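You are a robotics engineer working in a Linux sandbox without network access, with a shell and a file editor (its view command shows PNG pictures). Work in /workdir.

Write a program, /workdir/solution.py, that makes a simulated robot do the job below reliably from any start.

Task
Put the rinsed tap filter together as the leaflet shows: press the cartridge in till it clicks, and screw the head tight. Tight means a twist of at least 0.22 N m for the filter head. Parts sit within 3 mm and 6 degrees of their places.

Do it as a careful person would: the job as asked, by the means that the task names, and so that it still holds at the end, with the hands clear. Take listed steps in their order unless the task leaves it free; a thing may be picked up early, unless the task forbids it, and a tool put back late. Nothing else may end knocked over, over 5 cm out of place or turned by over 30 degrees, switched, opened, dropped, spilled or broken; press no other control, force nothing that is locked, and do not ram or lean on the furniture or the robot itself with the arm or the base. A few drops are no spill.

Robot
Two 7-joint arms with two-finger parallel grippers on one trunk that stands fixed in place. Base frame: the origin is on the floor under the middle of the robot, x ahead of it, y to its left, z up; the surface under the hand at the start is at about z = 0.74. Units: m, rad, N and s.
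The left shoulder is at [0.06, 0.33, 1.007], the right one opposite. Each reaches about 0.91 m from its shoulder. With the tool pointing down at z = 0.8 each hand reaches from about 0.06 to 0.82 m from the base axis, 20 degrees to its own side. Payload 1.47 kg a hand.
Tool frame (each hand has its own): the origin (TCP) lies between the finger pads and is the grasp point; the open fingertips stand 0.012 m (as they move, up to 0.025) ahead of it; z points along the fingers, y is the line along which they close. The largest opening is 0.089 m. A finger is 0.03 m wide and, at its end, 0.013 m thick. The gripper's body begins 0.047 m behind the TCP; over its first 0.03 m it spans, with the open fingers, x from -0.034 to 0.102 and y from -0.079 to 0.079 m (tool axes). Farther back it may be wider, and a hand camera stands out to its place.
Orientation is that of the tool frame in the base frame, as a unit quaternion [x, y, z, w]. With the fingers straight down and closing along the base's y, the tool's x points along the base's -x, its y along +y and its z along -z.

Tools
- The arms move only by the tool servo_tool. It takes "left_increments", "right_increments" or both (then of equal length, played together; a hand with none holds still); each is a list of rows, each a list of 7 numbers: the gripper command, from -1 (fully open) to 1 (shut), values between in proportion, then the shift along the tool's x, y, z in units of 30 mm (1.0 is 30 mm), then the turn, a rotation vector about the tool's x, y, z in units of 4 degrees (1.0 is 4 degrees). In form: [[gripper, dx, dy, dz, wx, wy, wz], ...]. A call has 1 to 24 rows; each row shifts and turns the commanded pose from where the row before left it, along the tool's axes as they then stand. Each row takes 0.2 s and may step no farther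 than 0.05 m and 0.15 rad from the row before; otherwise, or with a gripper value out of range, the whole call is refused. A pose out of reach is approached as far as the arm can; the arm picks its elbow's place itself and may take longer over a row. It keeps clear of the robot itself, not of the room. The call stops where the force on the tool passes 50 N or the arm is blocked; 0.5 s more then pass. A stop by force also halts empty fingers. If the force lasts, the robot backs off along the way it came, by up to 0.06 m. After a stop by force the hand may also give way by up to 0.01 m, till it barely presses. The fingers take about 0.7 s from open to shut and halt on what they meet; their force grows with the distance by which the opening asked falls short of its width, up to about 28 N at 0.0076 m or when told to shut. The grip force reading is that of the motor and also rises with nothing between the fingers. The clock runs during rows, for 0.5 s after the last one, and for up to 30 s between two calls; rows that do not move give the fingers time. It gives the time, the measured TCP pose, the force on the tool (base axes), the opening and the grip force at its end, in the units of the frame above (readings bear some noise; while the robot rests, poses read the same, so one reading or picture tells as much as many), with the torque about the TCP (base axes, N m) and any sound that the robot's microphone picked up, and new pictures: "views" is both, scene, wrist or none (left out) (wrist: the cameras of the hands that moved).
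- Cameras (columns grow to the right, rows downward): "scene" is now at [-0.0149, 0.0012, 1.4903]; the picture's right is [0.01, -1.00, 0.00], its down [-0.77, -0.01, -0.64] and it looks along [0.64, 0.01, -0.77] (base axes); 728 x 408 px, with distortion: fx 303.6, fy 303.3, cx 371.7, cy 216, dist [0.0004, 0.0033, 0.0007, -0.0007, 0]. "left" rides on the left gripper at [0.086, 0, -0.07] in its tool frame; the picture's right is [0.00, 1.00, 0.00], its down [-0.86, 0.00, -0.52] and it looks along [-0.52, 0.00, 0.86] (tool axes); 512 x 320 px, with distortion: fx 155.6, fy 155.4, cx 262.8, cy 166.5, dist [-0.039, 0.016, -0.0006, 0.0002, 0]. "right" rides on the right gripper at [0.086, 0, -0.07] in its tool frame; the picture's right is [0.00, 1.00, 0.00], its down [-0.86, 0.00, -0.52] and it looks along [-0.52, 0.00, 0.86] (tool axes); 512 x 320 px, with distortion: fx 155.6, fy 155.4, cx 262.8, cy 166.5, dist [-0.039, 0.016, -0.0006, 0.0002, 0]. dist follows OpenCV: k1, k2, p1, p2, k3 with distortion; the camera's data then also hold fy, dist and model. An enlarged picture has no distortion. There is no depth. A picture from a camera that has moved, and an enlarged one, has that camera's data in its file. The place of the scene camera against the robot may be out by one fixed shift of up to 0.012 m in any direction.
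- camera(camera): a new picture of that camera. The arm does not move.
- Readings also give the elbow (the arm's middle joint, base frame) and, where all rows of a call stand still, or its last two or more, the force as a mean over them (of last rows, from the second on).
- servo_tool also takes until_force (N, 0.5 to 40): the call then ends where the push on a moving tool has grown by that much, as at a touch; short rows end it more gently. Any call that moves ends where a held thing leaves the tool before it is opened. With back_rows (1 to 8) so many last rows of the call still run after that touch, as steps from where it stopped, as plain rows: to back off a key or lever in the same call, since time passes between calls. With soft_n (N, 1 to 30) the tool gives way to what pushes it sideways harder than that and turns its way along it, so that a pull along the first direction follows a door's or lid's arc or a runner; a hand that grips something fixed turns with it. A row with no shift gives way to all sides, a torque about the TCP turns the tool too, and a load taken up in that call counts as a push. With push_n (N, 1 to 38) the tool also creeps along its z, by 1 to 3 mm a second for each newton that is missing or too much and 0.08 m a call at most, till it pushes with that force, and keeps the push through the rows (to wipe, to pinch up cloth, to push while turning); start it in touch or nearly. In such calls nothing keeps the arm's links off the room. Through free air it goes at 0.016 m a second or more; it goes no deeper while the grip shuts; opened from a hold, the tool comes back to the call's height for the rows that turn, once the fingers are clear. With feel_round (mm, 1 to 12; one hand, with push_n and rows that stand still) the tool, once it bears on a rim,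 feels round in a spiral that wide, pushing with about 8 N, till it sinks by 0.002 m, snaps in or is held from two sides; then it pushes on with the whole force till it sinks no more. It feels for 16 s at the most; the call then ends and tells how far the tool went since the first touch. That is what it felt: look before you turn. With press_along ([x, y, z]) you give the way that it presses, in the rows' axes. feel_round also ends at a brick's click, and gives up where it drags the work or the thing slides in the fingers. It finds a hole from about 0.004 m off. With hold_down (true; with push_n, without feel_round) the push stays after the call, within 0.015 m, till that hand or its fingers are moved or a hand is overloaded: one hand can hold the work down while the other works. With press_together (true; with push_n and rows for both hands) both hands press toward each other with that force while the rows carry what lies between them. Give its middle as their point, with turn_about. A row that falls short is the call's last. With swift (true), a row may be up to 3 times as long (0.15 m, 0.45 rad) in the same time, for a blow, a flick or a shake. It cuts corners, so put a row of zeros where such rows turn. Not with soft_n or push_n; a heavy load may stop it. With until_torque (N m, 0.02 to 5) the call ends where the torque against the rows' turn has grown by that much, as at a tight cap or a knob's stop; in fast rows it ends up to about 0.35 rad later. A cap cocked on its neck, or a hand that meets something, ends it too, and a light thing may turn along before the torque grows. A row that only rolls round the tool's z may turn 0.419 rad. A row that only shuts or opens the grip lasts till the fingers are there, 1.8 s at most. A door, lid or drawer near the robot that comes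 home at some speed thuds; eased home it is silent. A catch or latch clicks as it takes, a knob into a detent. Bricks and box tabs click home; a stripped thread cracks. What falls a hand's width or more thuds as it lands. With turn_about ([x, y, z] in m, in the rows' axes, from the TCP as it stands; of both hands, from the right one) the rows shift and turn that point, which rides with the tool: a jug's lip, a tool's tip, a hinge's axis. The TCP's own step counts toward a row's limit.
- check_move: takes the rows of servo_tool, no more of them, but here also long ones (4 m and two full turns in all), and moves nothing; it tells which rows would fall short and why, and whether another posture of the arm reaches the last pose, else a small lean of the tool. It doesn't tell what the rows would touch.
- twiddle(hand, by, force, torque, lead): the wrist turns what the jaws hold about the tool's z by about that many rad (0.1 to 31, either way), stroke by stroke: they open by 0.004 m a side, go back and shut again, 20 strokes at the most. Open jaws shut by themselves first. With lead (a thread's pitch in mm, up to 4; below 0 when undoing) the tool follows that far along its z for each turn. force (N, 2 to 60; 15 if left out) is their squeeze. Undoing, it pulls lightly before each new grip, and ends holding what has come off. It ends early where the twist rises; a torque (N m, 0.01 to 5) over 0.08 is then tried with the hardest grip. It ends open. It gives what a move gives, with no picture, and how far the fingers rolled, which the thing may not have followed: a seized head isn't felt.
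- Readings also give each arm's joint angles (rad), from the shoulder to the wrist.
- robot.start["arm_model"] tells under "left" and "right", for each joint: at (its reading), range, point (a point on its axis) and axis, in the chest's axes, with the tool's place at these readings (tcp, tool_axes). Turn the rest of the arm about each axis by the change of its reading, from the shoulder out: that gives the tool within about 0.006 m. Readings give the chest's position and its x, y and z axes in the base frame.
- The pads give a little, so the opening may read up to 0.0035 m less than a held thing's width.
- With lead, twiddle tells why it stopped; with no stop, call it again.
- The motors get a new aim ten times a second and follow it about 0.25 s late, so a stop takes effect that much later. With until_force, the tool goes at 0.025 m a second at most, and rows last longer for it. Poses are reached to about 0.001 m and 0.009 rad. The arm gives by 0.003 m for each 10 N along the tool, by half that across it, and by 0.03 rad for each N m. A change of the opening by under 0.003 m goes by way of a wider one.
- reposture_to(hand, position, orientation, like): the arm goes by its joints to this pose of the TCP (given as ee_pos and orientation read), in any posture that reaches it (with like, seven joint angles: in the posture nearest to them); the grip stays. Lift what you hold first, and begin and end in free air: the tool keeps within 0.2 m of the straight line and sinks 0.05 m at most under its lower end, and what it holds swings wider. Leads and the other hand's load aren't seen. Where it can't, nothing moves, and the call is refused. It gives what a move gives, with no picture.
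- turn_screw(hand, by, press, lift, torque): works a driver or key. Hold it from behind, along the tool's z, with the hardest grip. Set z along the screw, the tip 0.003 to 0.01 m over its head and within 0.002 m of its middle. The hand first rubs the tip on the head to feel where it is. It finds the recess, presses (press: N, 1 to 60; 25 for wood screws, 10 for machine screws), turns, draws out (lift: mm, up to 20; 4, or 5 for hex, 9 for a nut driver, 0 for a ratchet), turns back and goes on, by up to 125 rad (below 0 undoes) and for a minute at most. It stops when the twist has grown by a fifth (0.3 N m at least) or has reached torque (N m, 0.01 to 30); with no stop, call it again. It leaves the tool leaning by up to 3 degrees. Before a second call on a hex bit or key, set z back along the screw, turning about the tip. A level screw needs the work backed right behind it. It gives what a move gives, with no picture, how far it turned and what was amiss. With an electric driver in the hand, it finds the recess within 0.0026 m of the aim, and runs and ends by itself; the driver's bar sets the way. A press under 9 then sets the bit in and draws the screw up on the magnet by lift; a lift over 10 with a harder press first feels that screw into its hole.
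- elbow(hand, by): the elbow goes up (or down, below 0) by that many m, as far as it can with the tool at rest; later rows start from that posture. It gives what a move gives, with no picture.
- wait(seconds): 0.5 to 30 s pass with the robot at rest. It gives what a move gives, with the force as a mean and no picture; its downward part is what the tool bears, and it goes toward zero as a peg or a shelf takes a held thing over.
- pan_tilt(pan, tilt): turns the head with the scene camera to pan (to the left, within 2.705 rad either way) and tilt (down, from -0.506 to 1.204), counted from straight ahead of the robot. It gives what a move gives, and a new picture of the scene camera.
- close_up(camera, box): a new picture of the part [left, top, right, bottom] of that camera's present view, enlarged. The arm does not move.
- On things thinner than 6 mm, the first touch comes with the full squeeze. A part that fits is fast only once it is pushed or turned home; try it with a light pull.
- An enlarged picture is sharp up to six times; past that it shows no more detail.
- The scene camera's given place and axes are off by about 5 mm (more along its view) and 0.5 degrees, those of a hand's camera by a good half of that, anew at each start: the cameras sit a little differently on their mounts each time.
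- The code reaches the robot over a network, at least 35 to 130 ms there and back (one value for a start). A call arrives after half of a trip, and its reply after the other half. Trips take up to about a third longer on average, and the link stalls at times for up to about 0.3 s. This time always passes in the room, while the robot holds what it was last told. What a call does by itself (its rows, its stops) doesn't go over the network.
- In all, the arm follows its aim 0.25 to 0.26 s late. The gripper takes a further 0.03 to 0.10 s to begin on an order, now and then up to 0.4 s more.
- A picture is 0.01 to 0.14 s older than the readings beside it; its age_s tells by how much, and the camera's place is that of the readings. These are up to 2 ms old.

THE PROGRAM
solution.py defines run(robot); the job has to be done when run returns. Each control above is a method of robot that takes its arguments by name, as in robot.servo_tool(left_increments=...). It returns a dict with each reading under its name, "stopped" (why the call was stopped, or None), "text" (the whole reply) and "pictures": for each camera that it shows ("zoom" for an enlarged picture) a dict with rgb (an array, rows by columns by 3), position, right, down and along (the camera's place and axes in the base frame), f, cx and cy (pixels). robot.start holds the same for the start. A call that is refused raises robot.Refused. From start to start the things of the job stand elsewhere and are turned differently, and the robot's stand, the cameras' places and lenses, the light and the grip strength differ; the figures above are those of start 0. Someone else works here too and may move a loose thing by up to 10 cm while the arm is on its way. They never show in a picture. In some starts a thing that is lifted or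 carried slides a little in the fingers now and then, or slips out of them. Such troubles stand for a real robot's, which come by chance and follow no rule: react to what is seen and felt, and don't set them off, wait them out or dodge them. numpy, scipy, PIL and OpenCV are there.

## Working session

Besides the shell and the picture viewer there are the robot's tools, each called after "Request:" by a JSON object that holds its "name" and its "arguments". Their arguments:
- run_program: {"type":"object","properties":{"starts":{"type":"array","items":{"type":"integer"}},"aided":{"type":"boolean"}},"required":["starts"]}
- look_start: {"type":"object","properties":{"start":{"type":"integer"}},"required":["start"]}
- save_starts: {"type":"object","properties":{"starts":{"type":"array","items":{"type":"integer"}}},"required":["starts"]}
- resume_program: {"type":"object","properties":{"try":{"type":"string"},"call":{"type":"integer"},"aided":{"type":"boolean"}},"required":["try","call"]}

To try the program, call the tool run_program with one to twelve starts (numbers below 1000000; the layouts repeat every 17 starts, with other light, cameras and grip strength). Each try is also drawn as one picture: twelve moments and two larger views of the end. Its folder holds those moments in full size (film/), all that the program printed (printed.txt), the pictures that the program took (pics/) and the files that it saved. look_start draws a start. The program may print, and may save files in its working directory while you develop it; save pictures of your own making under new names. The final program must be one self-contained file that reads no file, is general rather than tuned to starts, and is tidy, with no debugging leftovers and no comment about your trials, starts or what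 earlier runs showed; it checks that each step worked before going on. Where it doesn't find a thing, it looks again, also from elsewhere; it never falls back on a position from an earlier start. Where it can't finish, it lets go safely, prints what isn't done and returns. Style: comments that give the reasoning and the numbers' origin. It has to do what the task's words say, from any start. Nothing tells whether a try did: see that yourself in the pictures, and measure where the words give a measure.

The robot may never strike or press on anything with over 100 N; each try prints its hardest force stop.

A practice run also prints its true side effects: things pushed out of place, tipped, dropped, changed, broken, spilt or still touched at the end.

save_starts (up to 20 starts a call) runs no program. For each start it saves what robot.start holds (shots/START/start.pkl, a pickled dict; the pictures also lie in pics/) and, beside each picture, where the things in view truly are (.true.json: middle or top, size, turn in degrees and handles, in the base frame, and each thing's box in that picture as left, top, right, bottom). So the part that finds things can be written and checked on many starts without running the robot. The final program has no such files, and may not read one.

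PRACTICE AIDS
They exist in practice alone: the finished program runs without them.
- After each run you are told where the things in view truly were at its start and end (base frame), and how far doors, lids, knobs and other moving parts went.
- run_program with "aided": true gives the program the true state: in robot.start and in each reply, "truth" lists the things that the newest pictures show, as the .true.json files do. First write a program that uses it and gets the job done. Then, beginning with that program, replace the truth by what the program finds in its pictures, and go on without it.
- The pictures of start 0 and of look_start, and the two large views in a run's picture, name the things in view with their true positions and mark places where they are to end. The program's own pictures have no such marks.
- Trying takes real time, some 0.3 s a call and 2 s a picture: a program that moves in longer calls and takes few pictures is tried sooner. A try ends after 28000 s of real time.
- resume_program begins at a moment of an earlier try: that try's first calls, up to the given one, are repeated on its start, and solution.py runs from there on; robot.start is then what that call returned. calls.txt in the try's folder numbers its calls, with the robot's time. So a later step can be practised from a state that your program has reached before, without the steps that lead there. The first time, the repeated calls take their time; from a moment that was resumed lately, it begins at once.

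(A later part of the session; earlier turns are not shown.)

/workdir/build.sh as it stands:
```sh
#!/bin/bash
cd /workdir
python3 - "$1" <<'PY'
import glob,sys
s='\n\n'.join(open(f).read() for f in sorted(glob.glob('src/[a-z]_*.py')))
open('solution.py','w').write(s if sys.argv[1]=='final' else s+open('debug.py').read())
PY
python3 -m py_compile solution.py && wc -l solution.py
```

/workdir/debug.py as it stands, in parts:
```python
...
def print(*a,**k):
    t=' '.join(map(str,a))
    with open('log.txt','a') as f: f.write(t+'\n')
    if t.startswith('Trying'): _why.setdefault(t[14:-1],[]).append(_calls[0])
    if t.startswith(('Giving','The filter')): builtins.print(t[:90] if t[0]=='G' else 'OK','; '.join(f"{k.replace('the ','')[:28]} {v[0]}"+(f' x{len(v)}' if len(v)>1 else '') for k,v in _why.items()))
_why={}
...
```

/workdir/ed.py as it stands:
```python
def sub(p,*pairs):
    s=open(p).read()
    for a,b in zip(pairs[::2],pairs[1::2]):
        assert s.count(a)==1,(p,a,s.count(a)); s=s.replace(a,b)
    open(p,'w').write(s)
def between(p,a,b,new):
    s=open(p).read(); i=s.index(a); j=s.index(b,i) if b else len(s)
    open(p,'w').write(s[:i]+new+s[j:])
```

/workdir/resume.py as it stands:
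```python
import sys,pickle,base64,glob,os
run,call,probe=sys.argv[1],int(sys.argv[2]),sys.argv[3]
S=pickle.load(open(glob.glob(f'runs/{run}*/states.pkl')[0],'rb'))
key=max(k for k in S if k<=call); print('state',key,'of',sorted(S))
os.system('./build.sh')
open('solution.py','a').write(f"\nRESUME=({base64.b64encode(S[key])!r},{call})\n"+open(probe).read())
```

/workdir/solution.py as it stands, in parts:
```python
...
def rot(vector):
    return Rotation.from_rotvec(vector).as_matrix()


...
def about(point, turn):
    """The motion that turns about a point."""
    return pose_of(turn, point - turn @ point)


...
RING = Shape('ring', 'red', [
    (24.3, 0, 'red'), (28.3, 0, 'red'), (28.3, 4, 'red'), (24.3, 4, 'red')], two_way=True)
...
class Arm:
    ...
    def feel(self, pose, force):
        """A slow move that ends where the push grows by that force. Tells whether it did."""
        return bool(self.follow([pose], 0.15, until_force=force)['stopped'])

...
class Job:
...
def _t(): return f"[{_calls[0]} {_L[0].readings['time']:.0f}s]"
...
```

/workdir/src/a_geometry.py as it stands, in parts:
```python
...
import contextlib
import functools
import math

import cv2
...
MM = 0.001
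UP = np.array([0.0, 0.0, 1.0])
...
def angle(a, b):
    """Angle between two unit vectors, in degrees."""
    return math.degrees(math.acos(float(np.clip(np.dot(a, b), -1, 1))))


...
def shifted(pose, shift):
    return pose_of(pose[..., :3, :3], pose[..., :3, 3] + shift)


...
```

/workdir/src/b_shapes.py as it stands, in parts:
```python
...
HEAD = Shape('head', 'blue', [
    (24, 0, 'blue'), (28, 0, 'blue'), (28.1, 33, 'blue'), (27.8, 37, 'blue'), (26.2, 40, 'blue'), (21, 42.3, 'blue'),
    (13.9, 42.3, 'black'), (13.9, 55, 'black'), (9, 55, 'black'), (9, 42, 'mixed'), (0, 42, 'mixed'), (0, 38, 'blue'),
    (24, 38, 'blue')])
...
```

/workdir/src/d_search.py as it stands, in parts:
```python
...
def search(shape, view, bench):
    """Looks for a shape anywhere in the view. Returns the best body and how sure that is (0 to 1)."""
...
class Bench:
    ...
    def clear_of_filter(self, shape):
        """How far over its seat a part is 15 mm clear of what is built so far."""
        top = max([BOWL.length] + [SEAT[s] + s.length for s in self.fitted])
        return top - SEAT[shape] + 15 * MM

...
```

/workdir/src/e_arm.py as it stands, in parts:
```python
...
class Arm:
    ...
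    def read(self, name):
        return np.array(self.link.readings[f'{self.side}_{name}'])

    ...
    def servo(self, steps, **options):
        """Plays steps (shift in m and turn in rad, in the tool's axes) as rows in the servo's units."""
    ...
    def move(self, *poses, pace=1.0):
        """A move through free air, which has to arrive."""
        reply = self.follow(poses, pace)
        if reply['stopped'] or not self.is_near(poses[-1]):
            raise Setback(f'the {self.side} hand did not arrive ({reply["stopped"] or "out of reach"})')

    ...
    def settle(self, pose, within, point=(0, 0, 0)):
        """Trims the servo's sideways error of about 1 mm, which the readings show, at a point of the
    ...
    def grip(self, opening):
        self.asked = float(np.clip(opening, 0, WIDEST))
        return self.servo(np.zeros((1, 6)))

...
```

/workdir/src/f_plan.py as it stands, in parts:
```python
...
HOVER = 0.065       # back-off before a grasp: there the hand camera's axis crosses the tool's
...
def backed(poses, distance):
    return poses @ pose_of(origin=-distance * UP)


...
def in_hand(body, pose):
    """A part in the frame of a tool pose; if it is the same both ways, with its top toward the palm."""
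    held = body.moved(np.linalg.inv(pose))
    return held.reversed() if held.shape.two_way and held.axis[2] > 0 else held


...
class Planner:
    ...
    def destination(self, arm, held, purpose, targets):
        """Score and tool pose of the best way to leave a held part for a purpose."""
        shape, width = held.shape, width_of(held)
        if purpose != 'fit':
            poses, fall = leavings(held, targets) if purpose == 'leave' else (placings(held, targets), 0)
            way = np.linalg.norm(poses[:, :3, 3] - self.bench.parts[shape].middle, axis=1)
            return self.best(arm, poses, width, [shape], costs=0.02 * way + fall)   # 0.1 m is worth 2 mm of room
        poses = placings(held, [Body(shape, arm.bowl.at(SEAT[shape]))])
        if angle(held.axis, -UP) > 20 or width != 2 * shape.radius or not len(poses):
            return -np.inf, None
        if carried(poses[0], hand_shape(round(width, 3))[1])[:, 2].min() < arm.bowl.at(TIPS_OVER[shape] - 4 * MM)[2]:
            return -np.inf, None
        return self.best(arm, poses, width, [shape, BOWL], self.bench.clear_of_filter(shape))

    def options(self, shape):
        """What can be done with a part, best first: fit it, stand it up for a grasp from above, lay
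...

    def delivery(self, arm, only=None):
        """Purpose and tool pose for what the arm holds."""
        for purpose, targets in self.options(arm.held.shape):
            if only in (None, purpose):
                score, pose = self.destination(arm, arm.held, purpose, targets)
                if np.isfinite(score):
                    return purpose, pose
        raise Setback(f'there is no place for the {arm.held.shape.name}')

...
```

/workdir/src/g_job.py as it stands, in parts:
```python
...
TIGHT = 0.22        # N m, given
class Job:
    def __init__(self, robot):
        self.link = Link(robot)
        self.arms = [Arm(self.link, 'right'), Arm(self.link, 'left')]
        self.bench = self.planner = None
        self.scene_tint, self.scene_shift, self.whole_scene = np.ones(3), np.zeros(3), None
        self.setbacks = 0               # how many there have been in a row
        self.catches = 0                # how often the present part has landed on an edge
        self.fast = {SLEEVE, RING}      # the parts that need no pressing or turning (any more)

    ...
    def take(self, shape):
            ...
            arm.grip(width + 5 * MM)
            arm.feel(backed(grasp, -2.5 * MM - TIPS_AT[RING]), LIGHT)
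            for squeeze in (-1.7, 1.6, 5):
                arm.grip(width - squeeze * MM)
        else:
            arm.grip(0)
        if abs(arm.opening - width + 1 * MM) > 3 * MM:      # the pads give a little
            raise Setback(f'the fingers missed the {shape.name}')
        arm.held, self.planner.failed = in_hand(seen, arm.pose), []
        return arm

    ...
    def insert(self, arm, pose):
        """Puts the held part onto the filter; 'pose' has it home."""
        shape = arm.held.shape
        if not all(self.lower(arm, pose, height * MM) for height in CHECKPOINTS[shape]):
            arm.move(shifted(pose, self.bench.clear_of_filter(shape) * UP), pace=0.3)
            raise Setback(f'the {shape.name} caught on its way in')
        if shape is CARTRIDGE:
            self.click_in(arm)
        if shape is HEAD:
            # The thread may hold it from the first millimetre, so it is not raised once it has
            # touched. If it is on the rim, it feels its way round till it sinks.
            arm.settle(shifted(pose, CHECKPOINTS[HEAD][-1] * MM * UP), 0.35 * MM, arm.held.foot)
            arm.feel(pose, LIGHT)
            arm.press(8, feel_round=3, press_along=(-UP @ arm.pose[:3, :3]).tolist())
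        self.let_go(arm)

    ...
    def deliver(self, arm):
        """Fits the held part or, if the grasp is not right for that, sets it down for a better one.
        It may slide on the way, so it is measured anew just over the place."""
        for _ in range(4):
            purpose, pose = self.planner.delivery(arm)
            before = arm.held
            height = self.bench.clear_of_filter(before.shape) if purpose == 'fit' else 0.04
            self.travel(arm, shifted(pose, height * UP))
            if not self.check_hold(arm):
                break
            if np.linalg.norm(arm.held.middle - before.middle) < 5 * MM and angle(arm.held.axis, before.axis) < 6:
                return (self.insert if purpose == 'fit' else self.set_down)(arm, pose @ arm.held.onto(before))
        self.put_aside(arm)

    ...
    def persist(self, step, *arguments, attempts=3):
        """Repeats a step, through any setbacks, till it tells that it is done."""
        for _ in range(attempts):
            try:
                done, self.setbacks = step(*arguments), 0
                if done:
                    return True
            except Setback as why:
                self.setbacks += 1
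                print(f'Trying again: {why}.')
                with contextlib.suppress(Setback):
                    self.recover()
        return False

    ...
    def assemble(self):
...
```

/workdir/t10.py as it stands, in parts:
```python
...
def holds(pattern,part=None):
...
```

```bash
cd /workdir; grep -h "!!" runs/0[34]*/log.txt | grep heard | sed 's/.*!! //' | sort | uniq -c | sort -rn | head; python3 - <<'E'
from ed import *
between('src/g_job.py',"        # The proof, from a fresh grasp","        arm.grip(wide)\n        arm.move(backed(arm.pose, HOVER), pace=0.5)\n\n    def recover",
"""        # The proof, from a fresh grasp. A torque stop takes the load off, so the hand turns by plain
        # steps, each worth about 0.1 N m on a tight head, and reads the twist at rest.
        arm.grip(wide)
        grasp = shifted(grasp, -rise * UP)
        arm.move(grasp)
        arm.settle(grasp, 0.7 * MM)
        arm.grip(0)
        for _ in range(20):
            arm.servo([(0, 0, 0, 0, 0, 0.015), np.zeros(6)])
            twist = arm.read('moment')[2]
            if twist > 1.4 * TIGHT:
                print(f'The head bears a twist of {twist:.2f} N m.')
                self.fast.add(HEAD)
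                break
""")
E
sed -n '/def screw/,/def recover/p' src/g_job.py
```

```text
     67 servo_tool heard: snap
     11 servo_tool heard: thud
    def screw(self, arm, rise):
        """Turns the head down from that height over its seat, and tries whether it is tight. The twists
        asked are well over the one needed, since the wrist's readings stray by 0.05 N m."""
        wide = 2 * HEAD.radius + SPARE
        head = Body(HEAD, arm.bowl.at(SEAT[HEAD] + rise))
        score, grasp = self.planner.best(arm, grasps(head, 0, TIPS_AT[HEAD], 0), 2 * HEAD.radius, [HEAD, BOWL])
        if not np.isfinite(score):
            raise Setback('there is no room to turn the head')
        arm.grip(wide)
        self.travel(arm, backed(grasp, HOVER))
        self.approach(arm, grasp)
        for _ in range(2):      # a call lasts for nearly three turns, and the thread has a little more
            if self.link.call('twiddle', hand=arm.side, by=20, force=15, torque=1.6 * TIGHT, lead=PITCH)['stopped']:
                break
        # The proof, from a fresh grasp. A torque stop takes the load off, so the hand turns by plain
        # steps, each worth about 0.1 N m on a tight head, and reads the twist at rest.
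        arm.grip(wide)
        grasp = shifted(grasp, -rise * UP)
        arm.move(grasp)
        arm.settle(grasp, 0.7 * MM)
        arm.grip(0)
        for _ in range(20):
            arm.servo([(0, 0, 0, 0, 0, 0.015), np.zeros(6)])
            twist = arm.read('moment')[2]
            if twist > 1.4 * TIGHT:
                print(f'The head bears a twist of {twist:.2f} N m.')
                self.fast.add(HEAD)
                break
        arm.grip(wide)
        arm.move(backed(arm.pose, HOVER), pace=0.5)

    def recover(self):
```

```bash
cd /workdir; python3 - <<'E'
from ed import *
sub('src/g_job.py',
"            except Setback as why:\n                self.setbacks += 1\n",
"            except (Setback, ValueError) as why:    # the latter: numerics on a picture with nothing in it\n                self.setbacks += 1\n")
sub('debug.py',
"    if t.startswith('Trying'):","    if t.startswith('The head bears'): _why['T'+t[25:30]+' '*20]=['']\n    if t.startswith('Trying'):")
E
sed -i "s/_why\['T'+t\[25:30\]+' '\*20\]/_why['T'+t[25:30]]/" debug.py; ./build.sh
```

```text
1719 solution.py
```

Request:
{"name": "run_program", "arguments": {"starts": [248,249,250,251,252,253,254,255,256,257,258,259], "aided": true}}

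```text
start 248: the program ran to its end; ended at 469 s after 222 calls; force stops 0; side effects: none; picture: runs/047_start248/film.png
truly, at the start (base frame, m): mesh sleeve middle [0.717, -0.044, 0.759], turned -88.0 degrees; sealing ring middle [0.51, -0.03, 0.76], turned -90.0 degrees; filter cartridge middle [0.429, -0.029, 0.781], turned 73.0 degrees; filter head middle [0.45, 0.195, 0.778], turned -83.0 degrees; filter bowl middle [0.555, 0.09, 0.782], turned -90.0 degrees; steel plate middle [0.555, 0.09, 0.751], turned -90.0 degrees
truly, at the end (base frame, m): mesh sleeve middle [0.554, 0.089, 0.792], turned 145.0 degrees; sealing ring middle [0.554, 0.089, 0.802], turned -73.0 degrees; filter cartridge middle [0.554, 0.089, 0.798], turned 72.0 degrees; filter head middle [0.554, 0.089, 0.832], turned -107.0 degrees
OK T 0.46

start 249: the program ran to its end; ended at 434 s after 227 calls; force stops 0; side effects: none; picture: runs/047_start249/film.png
truly, at the start (base frame, m): mesh sleeve middle [0.699, -0.095, 0.786], turned -136.0 degrees; sealing ring middle [0.56, -0.18, 0.76], turned -90.0 degrees; filter cartridge middle [0.516, -0.009, 0.791], turned -127.0 degrees; filter head middle [0.631, 0.04, 0.778], turned 125.0 degrees; filter bowl middle [0.605, -0.06, 0.782], turned -90.0 degrees; steel plate middle [0.605, -0.06, 0.751], turned -90.0 degrees
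truly, at the end (base frame, m): mesh sleeve middle [0.606, -0.059, 0.792], turned -129.0 degrees; sealing ring middle [0.606, -0.06, 0.802], turned -90.0 degrees; filter cartridge middle [0.605, -0.059, 0.798], turned -137.0 degrees; filter head middle [0.605, -0.059, 0.832], turned 137.0 degrees
OK T 0.45

start 250: the program ran to its end; ended at 774 s after 673 calls; force stops 0; side effects: none; picture: runs/047_start250/film.png
truly, at the start (base frame, m): mesh sleeve middle [0.447, 0.092, 0.759], turned -93.0 degrees; sealing ring middle [0.56, -0.08, 0.76], turned -90.0 degrees; filter cartridge middle [0.711, 0.049, 0.791], turned -140.0 degrees; filter head middle [0.574, 0.202, 0.778], turned 81.0 degrees; filter bowl middle [0.605, 0.04, 0.782], turned -90.0 degrees; steel plate middle [0.605, 0.04, 0.751], turned -90.0 degrees
truly, at the end (base frame, m): mesh sleeve middle [0.604, 0.04, 0.792], turned 28.0 degrees; sealing ring middle [0.605, 0.041, 0.811], turned -147.0 degrees; filter cartridge middle [0.605, 0.04, 0.798], turned -152.0 degrees; filter head middle [0.574, 0.202, 0.778], turned 81.0 degrees
Giving up: the ring would not go on. Not fitted: ring, head. ring caught on its way in 197 x15; ring slipped out of fingers 670

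start 251: the program ran to its end; ended at 444 s after 208 calls; force stops 0; side effects: none; picture: runs/047_start251/film.png
truly, at the start (base frame, m): mesh sleeve middle [0.495, 0.23, 0.759], turned 178.0 degrees; sealing ring middle [0.51, -0.13, 0.76], turned -90.0 degrees; filter cartridge middle [0.642, -0.043, 0.791], turned -84.0 degrees; filter head middle [0.448, 0.039, 0.778], turned 31.0 degrees; filter bowl middle [0.555, -0.01, 0.782], turned -90.0 degrees; steel plate middle [0.555, -0.01, 0.751], turned -90.0 degrees
truly, at the end (base frame, m): mesh sleeve middle [0.555, -0.011, 0.792], turned 57.0 degrees; sealing ring middle [0.555, -0.01, 0.802], turned -67.0 degrees; filter cartridge middle [0.555, -0.01, 0.798], turned -81.0 degrees; filter head middle [0.555, -0.01, 0.832], turned 50.0 degrees
OK T 0.31

start 252: the program ran to its end; ended at 490 s after 239 calls; force stops 0; side effects: none; picture: runs/047_start252/film.png
truly, at the start (base frame, m): mesh sleeve middle [0.689, 0.096, 0.786], turned -115.0 degrees; sealing ring middle [0.56, -0.13, 0.76], turned -90.0 degrees; filter cartridge middle [0.733, -0.02, 0.781], turned 160.0 degrees; filter head middle [0.675, -0.178, 0.778], turned -77.0 degrees; filter bowl middle [0.605, -0.01, 0.782], turned -90.0 degrees; steel plate middle [0.605, -0.01, 0.751], turned -90.0 degrees
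truly, at the end (base frame, m): mesh sleeve middle [0.605, -0.011, 0.792], turned -125.0 degrees; sealing ring middle [0.605, -0.011, 0.802], turned -163.0 degrees; filter cartridge middle [0.605, -0.01, 0.798], turned 163.0 degrees; filter head middle [0.605, -0.01, 0.832], turned -73.0 degrees
OK T 0.34

start 253: the program ran to its end; ended at 532 s after 316 calls; force stops 0; side effects: none; picture: runs/047_start253/film.png
truly, at the start (base frame, m): mesh sleeve middle [0.384, -0.158, 0.759], turned -88.0 degrees; sealing ring middle [0.51, -0.23, 0.76], turned -90.0 degrees; filter cartridge middle [0.663, -0.024, 0.791], turned -60.0 degrees; filter head middle [0.558, 0.017, 0.778], turned -56.0 degrees; filter bowl middle [0.555, -0.11, 0.782], turned -90.0 degrees; steel plate middle [0.555, -0.11, 0.751], turned -90.0 degrees
truly, at the end (base frame, m): mesh sleeve middle [0.556, -0.11, 0.792], turned -146.0 degrees; sealing ring middle [0.556, -0.11, 0.802], turned -94.0 degrees; filter cartridge middle [0.555, -0.11, 0.798], turned -65.0 degrees; filter head middle [0.555, -0.11, 0.832], turned -69.0 degrees; filter bowl middle [0.555, -0.11, 0.782], turned -92.0 degrees
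OK sleeve caught on its way in 146 x2; T 0.43

start 254: the program ran to its end; ended at 519 s after 255 calls; force stops 0; side effects: none; picture: runs/047_start254/film.png
truly, at the start (base frame, m): mesh sleeve middle [0.571, 0.183, 0.759], turned 1.0 degrees; sealing ring middle [0.61, -0.18, 0.76], turned -90.0 degrees; filter cartridge middle [0.67, 0.007, 0.791], turned 81.0 degrees; filter head middle [0.806, -0.052, 0.768], turned 46.0 degrees; filter bowl middle [0.655, -0.06, 0.782], turned -90.0 degrees
truly, at the end (base frame, m): mesh sleeve middle [0.654, -0.06, 0.792], turned -154.0 degrees; sealing ring middle [0.655, -0.061, 0.802], turned -66.0 degrees; filter cartridge middle [0.655, -0.06, 0.798], turned 56.0 degrees; filter head middle [0.655, -0.06, 0.832], turned 56.0 degrees
OK T 0.34

start 255: the program ran to its end; ended at 529 s after 263 calls; force stops 0; side effects: none; picture: runs/047_start255/film.png
truly, at the start (base frame, m): mesh sleeve middle [0.702, -0.074, 0.759], turned -92.0 degrees; sealing ring middle [0.51, -0.18, 0.76], turned -90.0 degrees; filter cartridge middle [0.526, 0.173, 0.755], turned -1.0 degrees; filter head middle [0.642, -0.208, 0.778], turned 6.0 degrees; filter bowl middle [0.555, -0.06, 0.782], turned -90.0 degrees; steel plate middle [0.555, -0.06, 0.751], turned -90.0 degrees
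truly, at the end (base frame, m): mesh sleeve middle [0.555, -0.06, 0.792], turned -146.0 degrees; sealing ring middle [0.555, -0.061, 0.802], turned -79.0 degrees; filter cartridge middle [0.555, -0.06, 0.798], turned 53.0 degrees; filter head middle [0.555, -0.06, 0.832], turned 13.0 degrees
OK T 0.32

start 256: the program ran to its end; ended at 475 s after 250 calls; force stops 0; side effects: none; picture: runs/047_start256/film.png
truly, at the start (base frame, m): mesh sleeve middle [0.599, 0.181, 0.759], turned -179.0 degrees; sealing ring middle [0.61, -0.18, 0.76], turned -90.0 degrees; filter cartridge middle [0.519, -0.17, 0.781], turned 2.0 degrees; filter head middle [0.524, 0.041, 0.774], turned 141.0 degrees; filter bowl middle [0.655, -0.06, 0.782], turned -90.0 degrees; steel plate middle [0.655, -0.06, 0.751], turned -90.0 degrees
truly, at the end (base frame, m): mesh sleeve middle [0.655, -0.06, 0.792], turned -27.0 degrees; sealing ring middle [0.655, -0.06, 0.802], turned 11.0 degrees; filter cartridge middle [0.655, -0.06, 0.798], turned 5.0 degrees; filter head middle [0.655, -0.06, 0.832], turned 94.0 degrees
OK T 0.53

start 257: the program ran to its end; ended at 532 s after 272 calls; force stops 0; side effects: none; picture: runs/047_start257/film.png
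truly, at the start (base frame, m): mesh sleeve middle [0.567, 0.072, 0.786], turned 73.0 degrees; sealing ring middle [0.56, -0.13, 0.76], turned -90.0 degrees; filter cartridge middle [0.76, -0.051, 0.755], turned -91.0 degrees; filter head middle [0.469, -0.011, 0.773], turned 66.0 degrees; filter bowl middle [0.605, -0.01, 0.782], turned -90.0 degrees; steel plate middle [0.605, -0.01, 0.751], turned -90.0 degrees
truly, at the end (base frame, m): mesh sleeve middle [0.605, -0.011, 0.792], turned 73.0 degrees; sealing ring middle [0.605, -0.011, 0.802], turned -57.0 degrees; filter cartridge middle [0.605, -0.01, 0.798], turned 88.0 degrees; filter head middle [0.605, -0.01, 0.832], turned 29.0 degrees
OK T 0.35

start 258: the program ran to its end; ended at 410 s after 204 calls; force stops 0; side effects: none; picture: runs/047_start258/film.png
truly, at the start (base frame, m): mesh sleeve middle [0.462, 0.182, 0.786], turned 161.0 degrees; sealing ring middle [0.51, -0.08, 0.76], turned -90.0 degrees; filter cartridge middle [0.661, 0.01, 0.791], turned 138.0 degrees; filter head middle [0.416, -0.039, 0.768], turned -60.0 degrees; filter bowl middle [0.555, 0.04, 0.782], turned -90.0 degrees; steel plate middle [0.555, 0.04, 0.751], turned -90.0 degrees
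truly, at the end (base frame, m): mesh sleeve middle [0.556, 0.039, 0.792], turned 144.0 degrees; sealing ring middle [0.555, 0.039, 0.802], turned -70.0 degrees; filter cartridge middle [0.555, 0.04, 0.798], turned 135.0 degrees; filter head middle [0.555, 0.04, 0.832], turned -83.0 degrees
OK T 0.55

start 259: the program ran to its end; ended at 417 s after 207 calls; force stops 0; side effects: none; picture: runs/047_start259/film.png
truly, at the start (base frame, m): mesh sleeve middle [0.364, 0.027, 0.776], turned 28.0 degrees; sealing ring middle [0.46, -0.18, 0.76], turned -90.0 degrees; filter cartridge middle [0.578, -0.255, 0.781], turned 66.0 degrees; filter head middle [0.366, -0.205, 0.773], turned -61.0 degrees; filter bowl middle [0.505, -0.06, 0.782], turned -90.0 degrees; steel plate middle [0.505, -0.06, 0.751], turned -90.0 degrees
truly, at the end (base frame, m): mesh sleeve middle [0.505, -0.06, 0.792], turned 30.0 degrees; sealing ring middle [0.505, -0.06, 0.802], turned -85.0 degrees; filter cartridge middle [0.505, -0.061, 0.798], turned 88.0 degrees; filter head middle [0.505, -0.06, 0.832], turned -38.0 degrees
OK T 0.42
```

```bash
cd /workdir; grep -E "calib" runs/047_start250/log.txt | cut -c1-200; sed -n '/INSPECT.*sleeve/,$p' runs/047_start250/log.txt | cut -c1-190 | head -62; echo ...; grep -E "hold" runs/047_start250/log.txt | tail -16 | cut -c1-170
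```

```text
[20 42s] calib right bowl mid[605.5  40.6 781.3] tilt0.0  ERR[ 0.5  0.6 -0.7] truetilt 0 [-4.7  1.1  2.5  0.5 -5.   2.1] [ 98.1 100.  106. ]
[39 84s] calib left bowl mid[605.   39.  780.7] tilt0.0  ERR[-0.  -1.  -1.3] truetilt 0 [-2.6  0.8  0.9 -3.3 -2.   4. ] [ 95.9 100.  108.8]
[151 271s] INSPECT left [0.9, 0.91, 0.9, 0.91] rise -0.1 square True sleeve mid[605.5  40.1 790.5] tilt0.3  ERR[-0.5 -0.9 -1.5] truetilt 0 top off [0.4 1. ]
[153 276s] spot ring True [0.66] ring mid[561.1 -80.8 760.7] tilt3.4  ERR[ 1.1 -0.8  0.7] truetilt 0
[153 276s] spot head True [0.91] head mid[573.4 203.7 777.2] tilt0.9  ERR[-0.6  1.7 -0.8] truetilt 0
[153 276s] GRASP ring right [559.9 -80.8 781. ] lean 3 q[ 0.5  0.5  0.   1.9 -0.   0.6 -1.3]
[157 284s] examine right [0.83] ring mid[560.4 -79.3 759.8] tilt0.2  ERR[ 0.4  0.7 -0.2] truetilt 0 | from bowl [ -45.1 -119.8  -41.5]
[159 288s]   feel False z782.5 miss[ 0.1  0.6 -0.7] rot[-0.2  0.5  0.3] F[-0.1  0.5 -0.2]
[159 288s]   settle miss[ 0.1  0.6 -0.7] rot[-0.2  0.5  0.3] F[-0.1  0.5 -0.2]
[160 288s]   feel False z780.8 miss[-0.7 -0.7  0.6] rot[ 0.4 -0.1 -0.2] F[ 0.4 -0.9 -0.1]
[162 290s]   feel False z776.9 miss[ 0.4  0.3 -0. ] rot[-0.2 -0.1 -0.2] F[-0.7 -0.3  0.6]
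[165 294s] took ring 55.4 12.2
[166 295s] DELIVER fit right [606.   40.3 818.5] lean 0 q[ 0.6  0.8  0.   1.3 -0.   1.   0.1]
[169 300s] hold [0.92] foot [-0.5 -0.1 14.6] axis [  2.1 -12.9] moved [-0.1 -0.1 -4.5] 13.3  ERR[ 1.   0.7 -1. ] truetilt 13 open 0.055 9.8
[169 300s] DELIVER fit right [606.8  37.4 813.6] lean 13 q[ 0.5  0.8  0.   1.4  0.3  0.9 -0.1]
[172 303s] hold [0.93] foot [-0.6 -0.3 14.7] axis [  2.  -12.8] moved [-0.1 -0.2  0. ] 0.1  ERR[ 0.5  1.3 -0.8] truetilt 0 open 0.055 10.6
[177 307s]   settle miss[ 0.  -0.4  0.6] rot[ 0.1  0.2 -0. ] F[ 0.4  0.2 -0.8]
[178 310s]   feel False z830.6 miss[ 0.7  0.3 -0.9] rot[ 0.1 -0.3  0.1] F[ 0.3  0.7 -0.2]
[179 310s]   settle miss[-0.2 -0.2  1.3] rot[ 0.1 -0.2 -0.1] F[-0.2  0.6  0.6]
[180 312s]   feel True z827.9 miss[ 0.  -0.4 16.4] rot[ 0.  -0.4 -0.1] F[0.3 0.2 0.2]
[186 316s]   settle miss[-0.3  0.7 -0.6] rot[ 0.1 -0.2 -0.1] F[-0.2 -0.6  0.6]
[187 318s]   feel True z828.2 miss[-0.4  0.4 16.7] rot[-0.1 -0.1  0.3] F[-0.5  0.5  1. ]
[191 321s]   settle miss[ 0.2 -0.3  0.5] rot[-0.3  0.4 -0.1] F[-0.3 -0.1  0.1]
[192 322s]   feel True z827.9 miss[ 0.3 -0.2 16.4] rot[-0.3  0.3 -0.1] F[-0.4  0.2  0. ]
[194 324s]   settle miss[-0.2 -0.1  0.9] rot[ 0.1 -0.1 -0.2] F[-0.1  0.6  0.9]
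[195 325s]   feel True z827.6 miss[ 0.2 -0.9 16.1] rot[ 0.  -0.  -0.2] F[ 0.6 -1.2  0.4]
Trying again: the ring caught on its way in.
[197 327s] DELIVER fit right [607.1  37.3 813.5] lean 13 q[ 0.5  0.8  0.   1.4  0.3  0.9 -0.1]
[200 330s] hold [0.93] foot [-0.5 -0.2 14.5] axis [  2.1 -12.8] moved [ 0.1  0.1 -0.1] 0.1  ERR[ 0.5  1.6 -0.8] truetilt 0 open 0.055 10.1
[205 334s]   settle miss[-0.3 -0.3  1. ] rot[-0.  -0.2 -0.2] F[-0.1 -0.5 -0.3]
[206 336s]   feel False z831.5 miss[0.1 0.7 0.1] rot[-0.  -0.2  0.3] F[0.2 0.2 0. ]
[208 338s]   settle miss[-0.1  0.1  0.2] rot[ 0.1 -0.1 -0.2] F[-0.6  0.4 -0.5]
[209 339s]   feel True z827.8 miss[ 0.4 -0.5 16.4] rot[-0.1 -0.1 -0.3] F[ 0.5 -0.2  0.7]
[212 341s]   settle miss[ 0.2 -0.2 -0.2] rot[0.  0.1 0.1] F[ 0.  -0.2  0. ]
[213 342s]   feel True z827.8 miss[ 0.7 -0.1 16.4] rot[0.  0.1 0.1] F[-0.9 -1.1  0.8]
[215 344s]   settle miss[-0.3 -0.1  1.2] rot[-0.  -0.3 -0.4] F[-0.1 -0.5 -0.8]
[216 345s]   feel True z828.0 miss[ 0.2 -0.9 16.6] rot[-0.1 -0.3  0. ] F[ 0.6 -0.7  0.1]
[220 348s]   settle miss[ 0.1 -0.2  0. ] rot[-0.  -0.2  0. ] F[ 0.2  0.1 -0.1]
[221 350s]   feel True z827.9 miss[-0.7 -0.5 16.5] rot[-0.   0.3 -0.4] F[-1.  -0.5  0.6]
Trying again: the ring caught on its way in.
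[223 352s] DELIVER fit right [606.9  37.4 813.4] lean 13 q[ 0.5  0.8  0.   1.4  0.3  0.9 -0.1]
[226 354s] hold [0.93] foot [-0.4 -0.3 14.6] axis [  2.3 -13. ] moved [ 0.1 -0.1  0.1] 0.3  ERR[ 1.1  1.6 -0.9] truetilt 0 open 0.055 10.3
[231 358s]   settle miss[-1.   0.4  0. ] rot[0.1 0.4 0. ] F[-0.4 -0.1 -0.3]
[232 360s]   feel False z831.1 miss[ 1.3 -0.4 -0.4] rot[-0.3 -0.2  0.1] F[-1.  -0.4  0. ]
[237 364s]   settle miss[-0.4 -0.   0.2] rot[ 0.2 -0.2  0.1] F[-0.2 -0.3 -0.4]
[238 365s]   feel True z828.0 miss[ 0.3 -0.  16.5] rot[-0.1  0.  -0. ] F[ 0.5 -0.9  0. ]
[241 368s]   settle miss[ 0.1 -0.1  0. ] rot[-0.1  0.  -0.1] F[ 0.2 -0.2 -0.2]
[242 369s]   feel True z828.3 miss[ 0.1 -0.4 16.8] rot[-0.1  0.  -0.1] F[-0.1 -0.1  0.5]
[245 372s]   settle miss[-0.1  0.1 -0.3] rot[ 0.4 -0.  -0. ] F[-0.1  0.  -0.5]
[246 373s]   feel True z827.9 miss[-0.6 -0.2 16.4] rot[ 0.2 -0.  -0. ] F[ 0.2 -0.4  1.1]
[252 378s]   settle miss[ 0.6 -0.3 -0.1] rot[0.2 0.4 0.4] F[-0.1  0.9  0.1]
[253 379s]   feel True z828.4 miss[ 1.3 -0.5 16.9] rot[0.2 0.  0.2] F[-0.6 -0.5 -0.3]
Trying again: the ring caught on its way in.
[255 381s] DELIVER fit right [606.9  37.2 813.5] lean 13 q[ 0.5  0.8  0.   1.4  0.3  0.9 -0.1]
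[258 383s] hold [0.92] foot [-0.3  0.1 14.2] axis [  2.2 -13.1] moved [ 0.2  0.4 -0.4] 0.1  ERR[ 0.9  1.5 -0.4] truetilt 0 open 0.055 10.3
[263 387s]   settle miss[-0.7  0.6  0. ] rot[-0.1 -0.1 -0.2] F[-0.1  0.  -0.3]
[264 390s]   feel True z841.5 miss[-0.8  1.9 10.3] rot[-0.1  0.3  0.3] F[-0.3 -0.5  0.1]
[270 394s]   settle miss[ 0.5  0.3 -0.5] rot[-0.1 -0.2  0.3] F[0.5 0.2 0.7]
[271 396s]   feel False z831.0 miss[ 0.  -0.9 -0.2] rot[-0.2 -0.1 -0.2] F[0.8 0.6 0.3]
[273 397s]   settle miss[-0.2  0.3 -0.2] rot[-0.2  0.4 -0.1] F[ 0.4 -0.3 -0.5]
[274 398s]   feel True z828.0 miss[-0.6 -0.3 16.8] rot[-0.2  0.4 -0.1] F[0.8 0.1 0.2]
[278 402s]   settle miss[ 0.1  0.3 -0.4] rot[ 0.3 -0.1  0.4] F[ 0.4 -0.6  0.3]
[279 403s]   feel True z828.9 miss[ 1.1  1.  17.7] rot[ 0.3 -0.1  0.3] F[ 0.2 -0.5 -0.5]
[282 406s]   settle miss[-0.2  0.5 -0.7] rot[ 0.1  0.2 -0.2] F[-0.3  0.7  0.5]
...
[172 303s] hold [0.93] foot [-0.6 -0.3 14.7] axis [  2.  -12.8] moved [-0.1 -0.2  0. ] 0.1  ERR[ 0.5  1.3 -0.8] truetilt 0 open 0.055 10.6
[200 330s] hold [0.93] foot [-0.5 -0.2 14.5] axis [  2.1 -12.8] moved [ 0.1  0.1 -0.1] 0.1  ERR[ 0.5  1.6 -0.8] truetilt 0 open 0.055 10.1
[226 354s] hold [0.93] foot [-0.4 -0.3 14.6] axis [  2.3 -13. ] moved [ 0.1 -0.1  0.1] 0.3  ERR[ 1.1  1.6 -0.9] truetilt 0 open 0.055 10.3
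[258 383s] hold [0.92] foot [-0.3  0.1 14.2] axis [  2.2 -13.1] moved [ 0.2  0.4 -0.4] 0.1  ERR[ 0.9  1.5 -0.4] truetilt 0 open 0.055 10.3
[291 414s] hold [0.92] foot [-0.5 -0.4 14.4] axis [  2.4 -13.1] moved [-0.3 -0.5  0.2] 0.2  ERR[ 0.4  1.5 -0.8] truetilt 0 open 0.055 9.9
[321 442s] hold [0.92] foot [-0.4 -0.2 14.4] axis [  2.  -13.1] moved [0.1 0.1 0. ] 0.3  ERR[0.9 1.1 0.1] truetilt 1 open 0.055 10.0
[355 473s] hold [0.93] foot [-0.7 -0.4 14.1] axis [  2.8 -13. ] moved [-0.3 -0.2 -0.3] 0.7  ERR[ 0.5  0.9 -0.3] truetilt 1 open 0.055 10.0
[385 501s] hold [0.93] foot [-0.9 -0.3 13.3] axis [  3.  -15.6] moved [-0.1 -0.  -0.7] 2.7  ERR[-0.   1.1 -0.9] truetilt 3 open 0.054 8.7
[423 537s] hold [0.92] foot [-1.  -0.2 13.3] axis [  2.8 -15.5] moved [-0.1  0.2 -0.1] 0.3  ERR[ 0.3  0.9 -0. ] truetilt 0 open 0.054 8.8
[453 564s] hold [0.93] foot [-1.3 -0.2 13.3] axis [  2.7 -15.6] moved [-0.3 -0.   0. ] 0.1  ERR[ 0.3  0.7 -0.2] truetilt 0 open 0.054 9.0
[485 593s] hold [0.92] foot [-0.8 -0.5 13.2] axis [  2.3 -15.3] moved [ 0.5 -0.3 -0.1] 0.4  ERR[ 1.   1.2 -0. ] truetilt 1 open 0.054 8.9
[530 634s] hold [0.93] foot [-0.9  0.  12.9] axis [  2.3 -15.4] moved [-0.1  0.5 -0.2] 0.1  ERR[ 0.5  1.3 -0. ] truetilt 0 open 0.054 8.7
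[569 670s] hold [0.93] foot [-0.7 -0.  12.7] axis [  2.1 -15.6] moved [ 0.2 -0.1 -0.3] 0.2  ERR[ 0.3  1.7 -0. ] truetilt 1 open 0.054 8.7
[612 709s] hold [0.93] foot [-0.9 -0.  12.6] axis [  2.8 -16. ] moved [-0.1  0.  -0.1] 0.7  ERR[ 0.6  1.  -0.4] truetilt 0 open 0.054 7.9
[637 735s] hold [0.93] foot [-0.9 -0.2 12.4] axis [  2.7 -16. ] moved [-0.  -0.2 -0.2] 0.1  ERR[ 0.4  1.  -0.3] truetilt 0 open 0.054 8.5
[667 763s] hold [0.93] foot [-0.8 -0.1 12.5] axis [  2.6 -16. ] moved [0.1 0.1 0.1] 0.1  ERR[ 0.5  1.1 -0.2] truetilt 0 open 0.054 8.3
```

```bash
cd /workdir; python3 - <<'E'
import glob,re
rows=[]
for f in sorted(glob.glob('runs/0[34]*/log.txt')):
    L=open(f).read().split('\n'); ring=False
    for i,l in enumerate(L):
        if ' took ' in l: ring='took ring' in l; first=True
        if ring and ' hold ' in l and first:
            first=False
            m=re.search(r'foot \[(.*?)\] axis \[(.*?)\]',l); foot=list(map(float,m[1].split())); ax=list(map(float,m[2].split()))
            nxt=[x for x in L[i+1:i+16] if 'Trying' in x or 'INSPECT' in x or 'DROP' in x or 'ASKEW' in x][:1]
            rows.append((abs(ax[1]),f[5:-8],foot,ax,(nxt or [''])[0][:60]))
print(len(rows))
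for r in sorted(rows,reverse=True)[:14]: print(r[1:])
E
grep -E "calib" runs/047_start253/log.txt | cut -c1-130; sed -n '/took sleeve/,/INSPECT.*sleeve/p' runs/047_start253/log.txt | grep -E "hold|feel True|Trying|DELIV|INSP" | cut -c1-170
```

```text
126
('047_start250', [-0.5, -0.1, 14.6], [2.1, -12.9], 'Trying again: the ring caught on its way in.')
('032_start9', [-1.1, -1.4, 17.6], [0.4, 5.5], '[181 299s] INSPECT right [0.96, 0.94, 0.91, 0.9] rise 0.2 sq')
('044_start247', [-0.3, -1.3, 17.5], [-1.0, 5.0], '[169 280s] INSPECT right [0.94, 0.94, 0.9, 0.9] rise 0.3 squ')
('043_start229', [-1.4, 1.3, 16.8], [1.0, -4.4], '[154 265s] DROP [ 23.  -14.5   0. ]')
('047_start252', [0.9, -0.1, 18.0], [-0.7, 3.3], '[178 303s] INSPECT right [0.94, 0.94, 0.9, 0.89] rise -0.1 s')
('033_start110', [0.6, -1.0, 17.1], [0.9, -3.2], '[216 396s] INSPECT left [0.91, 0.91, 0.92, 0.92] rise 0.1 sq')
('033_start103', [1.2, -0.6, 21.8], [-0.1, -3.2], '[226 350s] INSPECT right [0.93, 0.93, 0.94, 0.93] rise 0.4 s')
('032_start13', [-0.6, -0.2, 17.8], [-0.3, 3.0], 'Trying again: the ring caught on its way in.')
('041_start227', [0.4, -0.6, 17.0], [-17.2, 2.9], '[232 366s] ASKEW [0.6 2.1 0. ]')
('038_start115', [0.0, 1.5, 21.6], [-3.4, -2.7], '[284 489s] INSPECT right [0.87, 0.87, 0.92, 0.91] rise 0.3 s')
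('041_start222', [-0.6, -1.1, 18.3], [17.1, 2.5], '[215 336s] ASKEW [-3.5  0.   0. ]')
('043_start225', [-0.7, -0.4, 18.4], [15.1, 2.3], '[225 374s] INSPECT right [0.94, 0.94, 0.93, 0.93] rise 0.0 s')
('047_start254', [-0.2, -0.3, 21.8], [0.3, -2.2], '[182 307s] INSPECT right [0.9, 0.89, 0.93, 0.93] rise 0.4 sq')
('032_start14', [1.8, -1.2, 18.6], [-1.1, 2.1], '[227 351s] INSPECT left [0.92, 0.92, 0.93, 0.92] rise 0.5 sq')
[20 40s] calib right bowl mid[ 555.2 -110.5  781.4] tilt0.0  ERR[ 0.2 -0.5 -0.6] truetilt 0 [-0.9 -2.5 -1.5 -7.9 -2.5  3.7] [ 97. 
[39 81s] calib left bowl mid[ 554.6 -109.1  781. ] tilt0.0  ERR[-0.4  0.9 -1. ] truetilt 0 [ 0.4  2.4 -3.3 -7.7 -0.   0.6] [ 97.9 
[88 161s] DELIVER stand left [528.9 128.  793.1] lean 60 q[ 0.1  0.9  0.   1.4  0.7  1.7 -2.5]
[92 169s] hold [0.83] foot [-42.5   0.9  37.5] axis [49.4 -0.2] moved [-2.1  0.2  0.1] 0.5  ERR[ 0.2  1.2 -0.3] truetilt 0 open 0.038 21.8
[93 172s]   feel True z795.8 miss[-0.6 -0.1  3.8] rot[-0.1  0.2  0.2] F[-0.2 -0.1  0.5]
[107 194s] DELIVER fit left [ 554.7 -109.   841. ] lean 0 q[0.7 0.8 0.  1.2 0.  1.1 0. ]
[110 200s] hold [0.86] foot [ 0.5 -0.9 86.4] axis [-0.6  0.4] moved [-0.2 -0.5  0.4] 0.4  ERR[-0.6  0.7 -0.3] truetilt 0 open 0.038 21.9
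[118 208s]   feel True z912.0 miss[-0.3 -1.7  8.6] rot[ 0.2  0.3 -0. ] F[ 0.4  0.2 -0.9]
[128 216s]   feel True z899.4 miss[ 0.3 -0.6 60. ] rot[ 0.1  0.2 -0. ] F[ 1.1 -1.7  0.2]
[132 220s]   feel True z899.1 miss[ 0.6  0.4 59.7] rot[ 0.1  0.2 -0. ] F[ 0.3 -0.4 -0.7]
[137 224s]   feel True z899.1 miss[ 0.2 -1.1 59.7] rot[ 0.2  0.  -0. ] F[0.6 0.1 0.3]
[144 229s]   feel True z899.1 miss[-0.4  0.1 59.7] rot[ 0.1  0.  -0. ] F[ 0.3 -0.6  0. ]
Trying again: the sleeve caught on its way in.
[146 232s] DELIVER fit left [ 554.9 -109.4  841.4] lean 1 q[0.7 0.8 0.  1.2 0.  1.1 0.4]
[149 234s] hold [0.85] foot [-1.8 -0.5 85.6] axis [1.9 0. ] moved [-0.7  0.1 -0.8] 2.6  ERR[-0.2  1.1 -0.2] truetilt 3 open 0.038 20.8
[158 243s]   feel True z911.3 miss[1.1 0.3 8.7] rot[-0.1  0.2 -0.1] F[ 0.2 -0.8 -0.3]
[171 253s]   feel True z899.2 miss[ 0.8  0.7 60.6] rot[-0.2 -0.5  0.2] F[-0.3 -0.8  0.1]
[178 259s]   feel True z899.2 miss[-0.4 -0.3 60.6] rot[-0.1 -0.3 -0.2] F[ 0.6 -0.2  0.2]
[181 262s]   feel True z898.9 miss[-0.6 -0.7 60.3] rot[-0.1 -0.4 -0.2] F[1.1 0.  0.2]
[187 267s]   feel True z899.1 miss[ 0.7 -1.2 60.5] rot[0.  0.2 0. ] F[ 0.1 -0.1  1.2]
Trying again: the sleeve caught on its way in.
[189 269s] DELIVER fit left [ 553.5 -108.7  840.6] lean 2 q[ 0.7  0.8  0.   1.3  0.   1.  -0.1]
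[192 272s] hold [0.85] foot [-5.  -0.9 85.3] axis [4.4 0.2] moved [-1.7 -0.2 -0.2] 2.5  ERR[ 0.7  1.2 -0.5] truetilt 3 open 0.038 21.6
[202 283s]   feel True z841.4 miss[0.2 1.  3. ] rot[-0.4 -0.   0.1] F[-0.2  0.2  1.6]
[210 294s] INSPECT left [0.86, 0.88, 0.88, 0.86] rise 0.1 square True sleeve mid[ 554.7 -109.5  791.1] tilt0.4  ERR[-0.3  0.5 -0.9] truetilt 0 top off [-0.1 -0.3]
```

```bash
cd /workdir; python3 - <<'E'
from ed import *
sub('src/f_plan.py',
"""        if angle(held.axis, -UP) > 20 or width != 2 * shape.radius or not len(poses):
            return -np.inf, None
""",
"""        # Crooked between the pads by 7 degrees, a part has one finger jut out under it onto the bowl.
        if angle(held.axis, -UP) > 20 or abs(held.axis[1]) > 0.12 or width != 2 * shape.radius or not len(poses):
            return -np.inf, None
""",
"""    def delivery(self, arm, only=None):
        \"\"\"Purpose and tool pose for what the arm holds.\"\"\"
        for purpose, targets in self.options(arm.held.shape):
            if only in (None, purpose):
                score, pose = self.destination(arm, arm.held, purpose, targets)
                if np.isfinite(score):
                    return purpose, pose
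""",
"""    def delivery(self, arm, first):
        \"\"\"Purpose and tool pose for what the arm holds, going through the options from 'first' on.\"\"\"
        for purpose, targets in itertools.dropwhile(lambda option: option[0] != first, self.options(arm.held.shape)):
            score, pose = self.destination(arm, arm.held, purpose, targets)
            if np.isfinite(score):
                return purpose, pose
""")
sub('src/a_geometry.py',"import functools\n","import functools\nimport itertools\n")
sub('src/g_job.py',
"""        self.fast = {""",
"""        self.misfits = 0                # how often it has failed to go in from the present grasp
        self.fast = {""",
"""        arm.held, self.planner.failed = in_hand(seen, arm.pose), []
""",
"""        arm.held, self.planner.failed, self.misfits = in_hand(seen, arm.pose), [], 0
""",
"""            arm.move(shifted(pose, self.bench.clear_of_filter(shape) * UP), pace=0.3)
""",
"""            self.misfits += 1
            arm.move(shifted(pose, self.bench.clear_of_filter(shape) * UP), pace=0.3)
""",
"""        \"\"\"Fits the held part or, if the grasp is not right for that, sets it down for a better one.
        It may slide on the way, so it is measured anew just over the place.\"\"\"
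        for _ in range(4):
            purpose, pose = self.planner.delivery(arm)
""",
"""        \"\"\"Fits the held part or, if the grasp is not right for that or has failed three times, sets it
        down for a better one. It may slide on the way, so it is measured anew just over the place.\"\"\"
        for _ in range(4):
            purpose, pose = self.planner.delivery(arm, 'fit' if self.misfits < 3 else 'stand')
""")
E
cat > p17.py <<'E'
def probe(job):
    job.misfits=0
    job.assemble()
    builtins.print('done',_why)
E
python3 resume.py 047_start250 166 p17.py
```

```text
1722 solution.py
state 166 of [39, 42, 51, 52, 55, 58, 60, 70, 71, 74, 87, 93, 95, 109, 110, 114, 117, 120, 129, 130, 133, 145, 151, 153, 165, 166, 172, 197, 200, 223, 226, 255, 258, 288, 291, 318, 321, 352, 355, 382, 385, 420, 423, 450, 453, 482, 485, 527, 530, 566, 569, 609, 612, 634, 637, 664, 667]
```

Request:
{"name": "resume_program", "arguments": {"try": "047_start250", "call": 166, "aided": true}}

```text
start 250: the program ran to its end; ended at 534 s after 118 calls; force stops 0; side effects: none; picture: runs/048_start250/film.png
truly, at the start (base frame, m): mesh sleeve middle [0.447, 0.092, 0.759], turned -93.0 degrees; sealing ring middle [0.56, -0.08, 0.76], turned -90.0 degrees; filter cartridge middle [0.711, 0.049, 0.791], turned -140.0 degrees; filter head middle [0.574, 0.202, 0.778], turned 81.0 degrees; filter bowl middle [0.605, 0.04, 0.782], turned -90.0 degrees; steel plate middle [0.605, 0.04, 0.751], turned -90.0 degrees
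truly, at the end (base frame, m): mesh sleeve middle [0.605, 0.039, 0.792], turned 24.0 degrees; sealing ring middle [0.605, 0.04, 0.802], turned 168.0 degrees; filter cartridge middle [0.605, 0.04, 0.798], turned -155.0 degrees; filter head middle [0.605, 0.04, 0.832], turned 51.0 degrees; filter bowl middle [0.605, 0.04, 0.782], turned -92.0 degrees; steel plate middle [0.605, 0.04, 0.751], turned -90.0 degrees; tap filter leaflet middle [0.899, 0.015, 0.873], turned -95.0 degrees
done {'the ring caught on its way in': [203], 'T 0.35': ['']}
```

```bash
cd /workdir; grep -E "hold|DELIV|Trying|GRASP|took|INSP|feel True" runs/048_start250/log.txt | cut -c1-170 | head -24
```

```text
[166 291s] DELIVER fit right [606.   40.3 818.5] lean 0 q[ 0.6  0.8  0.   1.3 -0.   1.   0.1]
[170 298s] hold [0.94] foot [ 1.3 -0.7 12.3] axis [ 0.1 -2.4] moved [ 1.5 -0.4 -6.8] 2.5  ERR[ 0.3  1.2 -0.4] truetilt 2 open 0.055 13.8
[170 298s] DELIVER fit right [604.3  39.3 811.6] lean 2 q[0.6 0.8 0.  1.3 0.  1.  0.5]
[173 300s] hold [0.94] foot [ 1.1 -1.1 12.3] axis [ 0.1 -2.2] moved [-0.2 -0.3 -0. ] 0.2  ERR[ 1.1  1.2 -0.5] truetilt 0 open 0.055 13.8
[183 311s]   feel True z821.1 miss[ 0.4  0.  11.5] rot[ 0.2 -0.1  0.1] F[ 0.5  0.2 -0.3]
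[190 317s]   feel True z820.6 miss[ 0.6 -0.4 11. ] rot[-0.1 -0.3 -0.3] F[-0.1 -0.3  0.6]
[197 323s]   feel True z825.9 miss[-0.4 -1.2 16.3] rot[-0.1  0.1  0.2] F[ 1.3  0.3 -0.3]
[201 327s]   feel True z821.4 miss[ 0.3 -0.1 11.8] rot[-0.1 -0.1 -0. ] F[ 0.3 -0.8  0.4]
Trying again: the ring caught on its way in.
[203 330s] DELIVER fit right [604.5  39.  811.6] lean 2 q[0.6 0.8 0.  1.3 0.  1.  0.5]
[206 332s] hold [0.94] foot [ 1.3 -1.  12.3] axis [ 0.1 -2.3] moved [0.2 0.  0. ] 0.1  ERR[ 0.4  1.3 -0.5] truetilt 0 open 0.055 14.2
[214 341s]   feel True z820.2 miss[ 0.   0.  10.6] rot[0.  0.1 0.1] F[-0.7  0.7 -0.3]
[218 345s]   feel True z812.1 miss[-0.6 -0.   2.5] rot[0.  0.1 0.1] F[0.4 0.8 0.3]
[226 356s] INSPECT right [0.94, 0.94, 0.91, 0.92] rise 0.1 square True ring mid[604.9  39.7 801.4] tilt0.5  ERR[ 0.9  0.7 -0.6] truetilt 0 top off [-0.6 -0.8]
[228 364s] GRASP head left [573.3 203.7 786.5] lean 1 q[0.2 0.5 0.  2.  0.  0.7 0. ]
[239 379s] took head 57.0 28.3
[240 380s] DELIVER fit left [604.7  38.2 838.7] lean 0 q[ 0.5  0.6  0.   1.5  0.   1.  -0. ]
[243 385s] hold [0.8] foot [-0.2  0.7 36.1] axis [0.1 0.3] moved [-0.   1.7  0.1] 0.4  ERR[ 0.6 -1.  -1.8] truetilt 0 open 0.057 27.7
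[250 393s]   feel True z844.6 miss[-0.1 -0.4  5.8] rot[-0.  -0.2  0. ] F[0.4 0.2 1.1]
[260 423s] INSPECT left [0.91, 0.91, 0.9, 0.89] rise 5.1 square True head mid[604.5  38.8 835.3] tilt0.1  ERR[-0.5 -1.2 -2.7] truetilt 0 top off [-0.4 -0.1]
[284 534s] INSPECT left [0.88, 0.88, 0.92, 0.92] rise -0.5 square True head mid[605.   39.1 829.6] tilt0.1  ERR[-0.  -0.9 -2.4] truetilt 0 top off [0.  0.1]
```

```bash
cd /workdir; cat > regrasp.py <<'E'

# ======== harness: force regrasps, and a crooked hold of the ring
_once=set(); _tk=Job.take; _ap=Job.approach; _now=[None]
def _take(self,shape):
    _now[0]=shape
    arm=_tk(self,shape); _now[0]=None
    if shape not in _once and shape is not RING and angle(arm.held.axis,-UP)<10:
        _once.add(shape); self.misfits=3; print(_t(),'FORCED')
    return arm
def _app(self,arm,grasp):
    if _now[0] is RING and RING not in _once:
        _once.add(RING); print(_t(),'CROOKED')
        g=grasp@about(np.array([0,0,0.021]),rot([0.17,0,0]))
        arm.move(backed(g,HOVER),pace=0.3); _ap(self,arm,g); return arm.feel(backed(g,-0.002),2)
    return _ap(self,arm,grasp)
Job.take=_take; Job.approach=_app
E
./build.sh; cat regrasp.py >> solution.py
```

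```text
1722 solution.py
```

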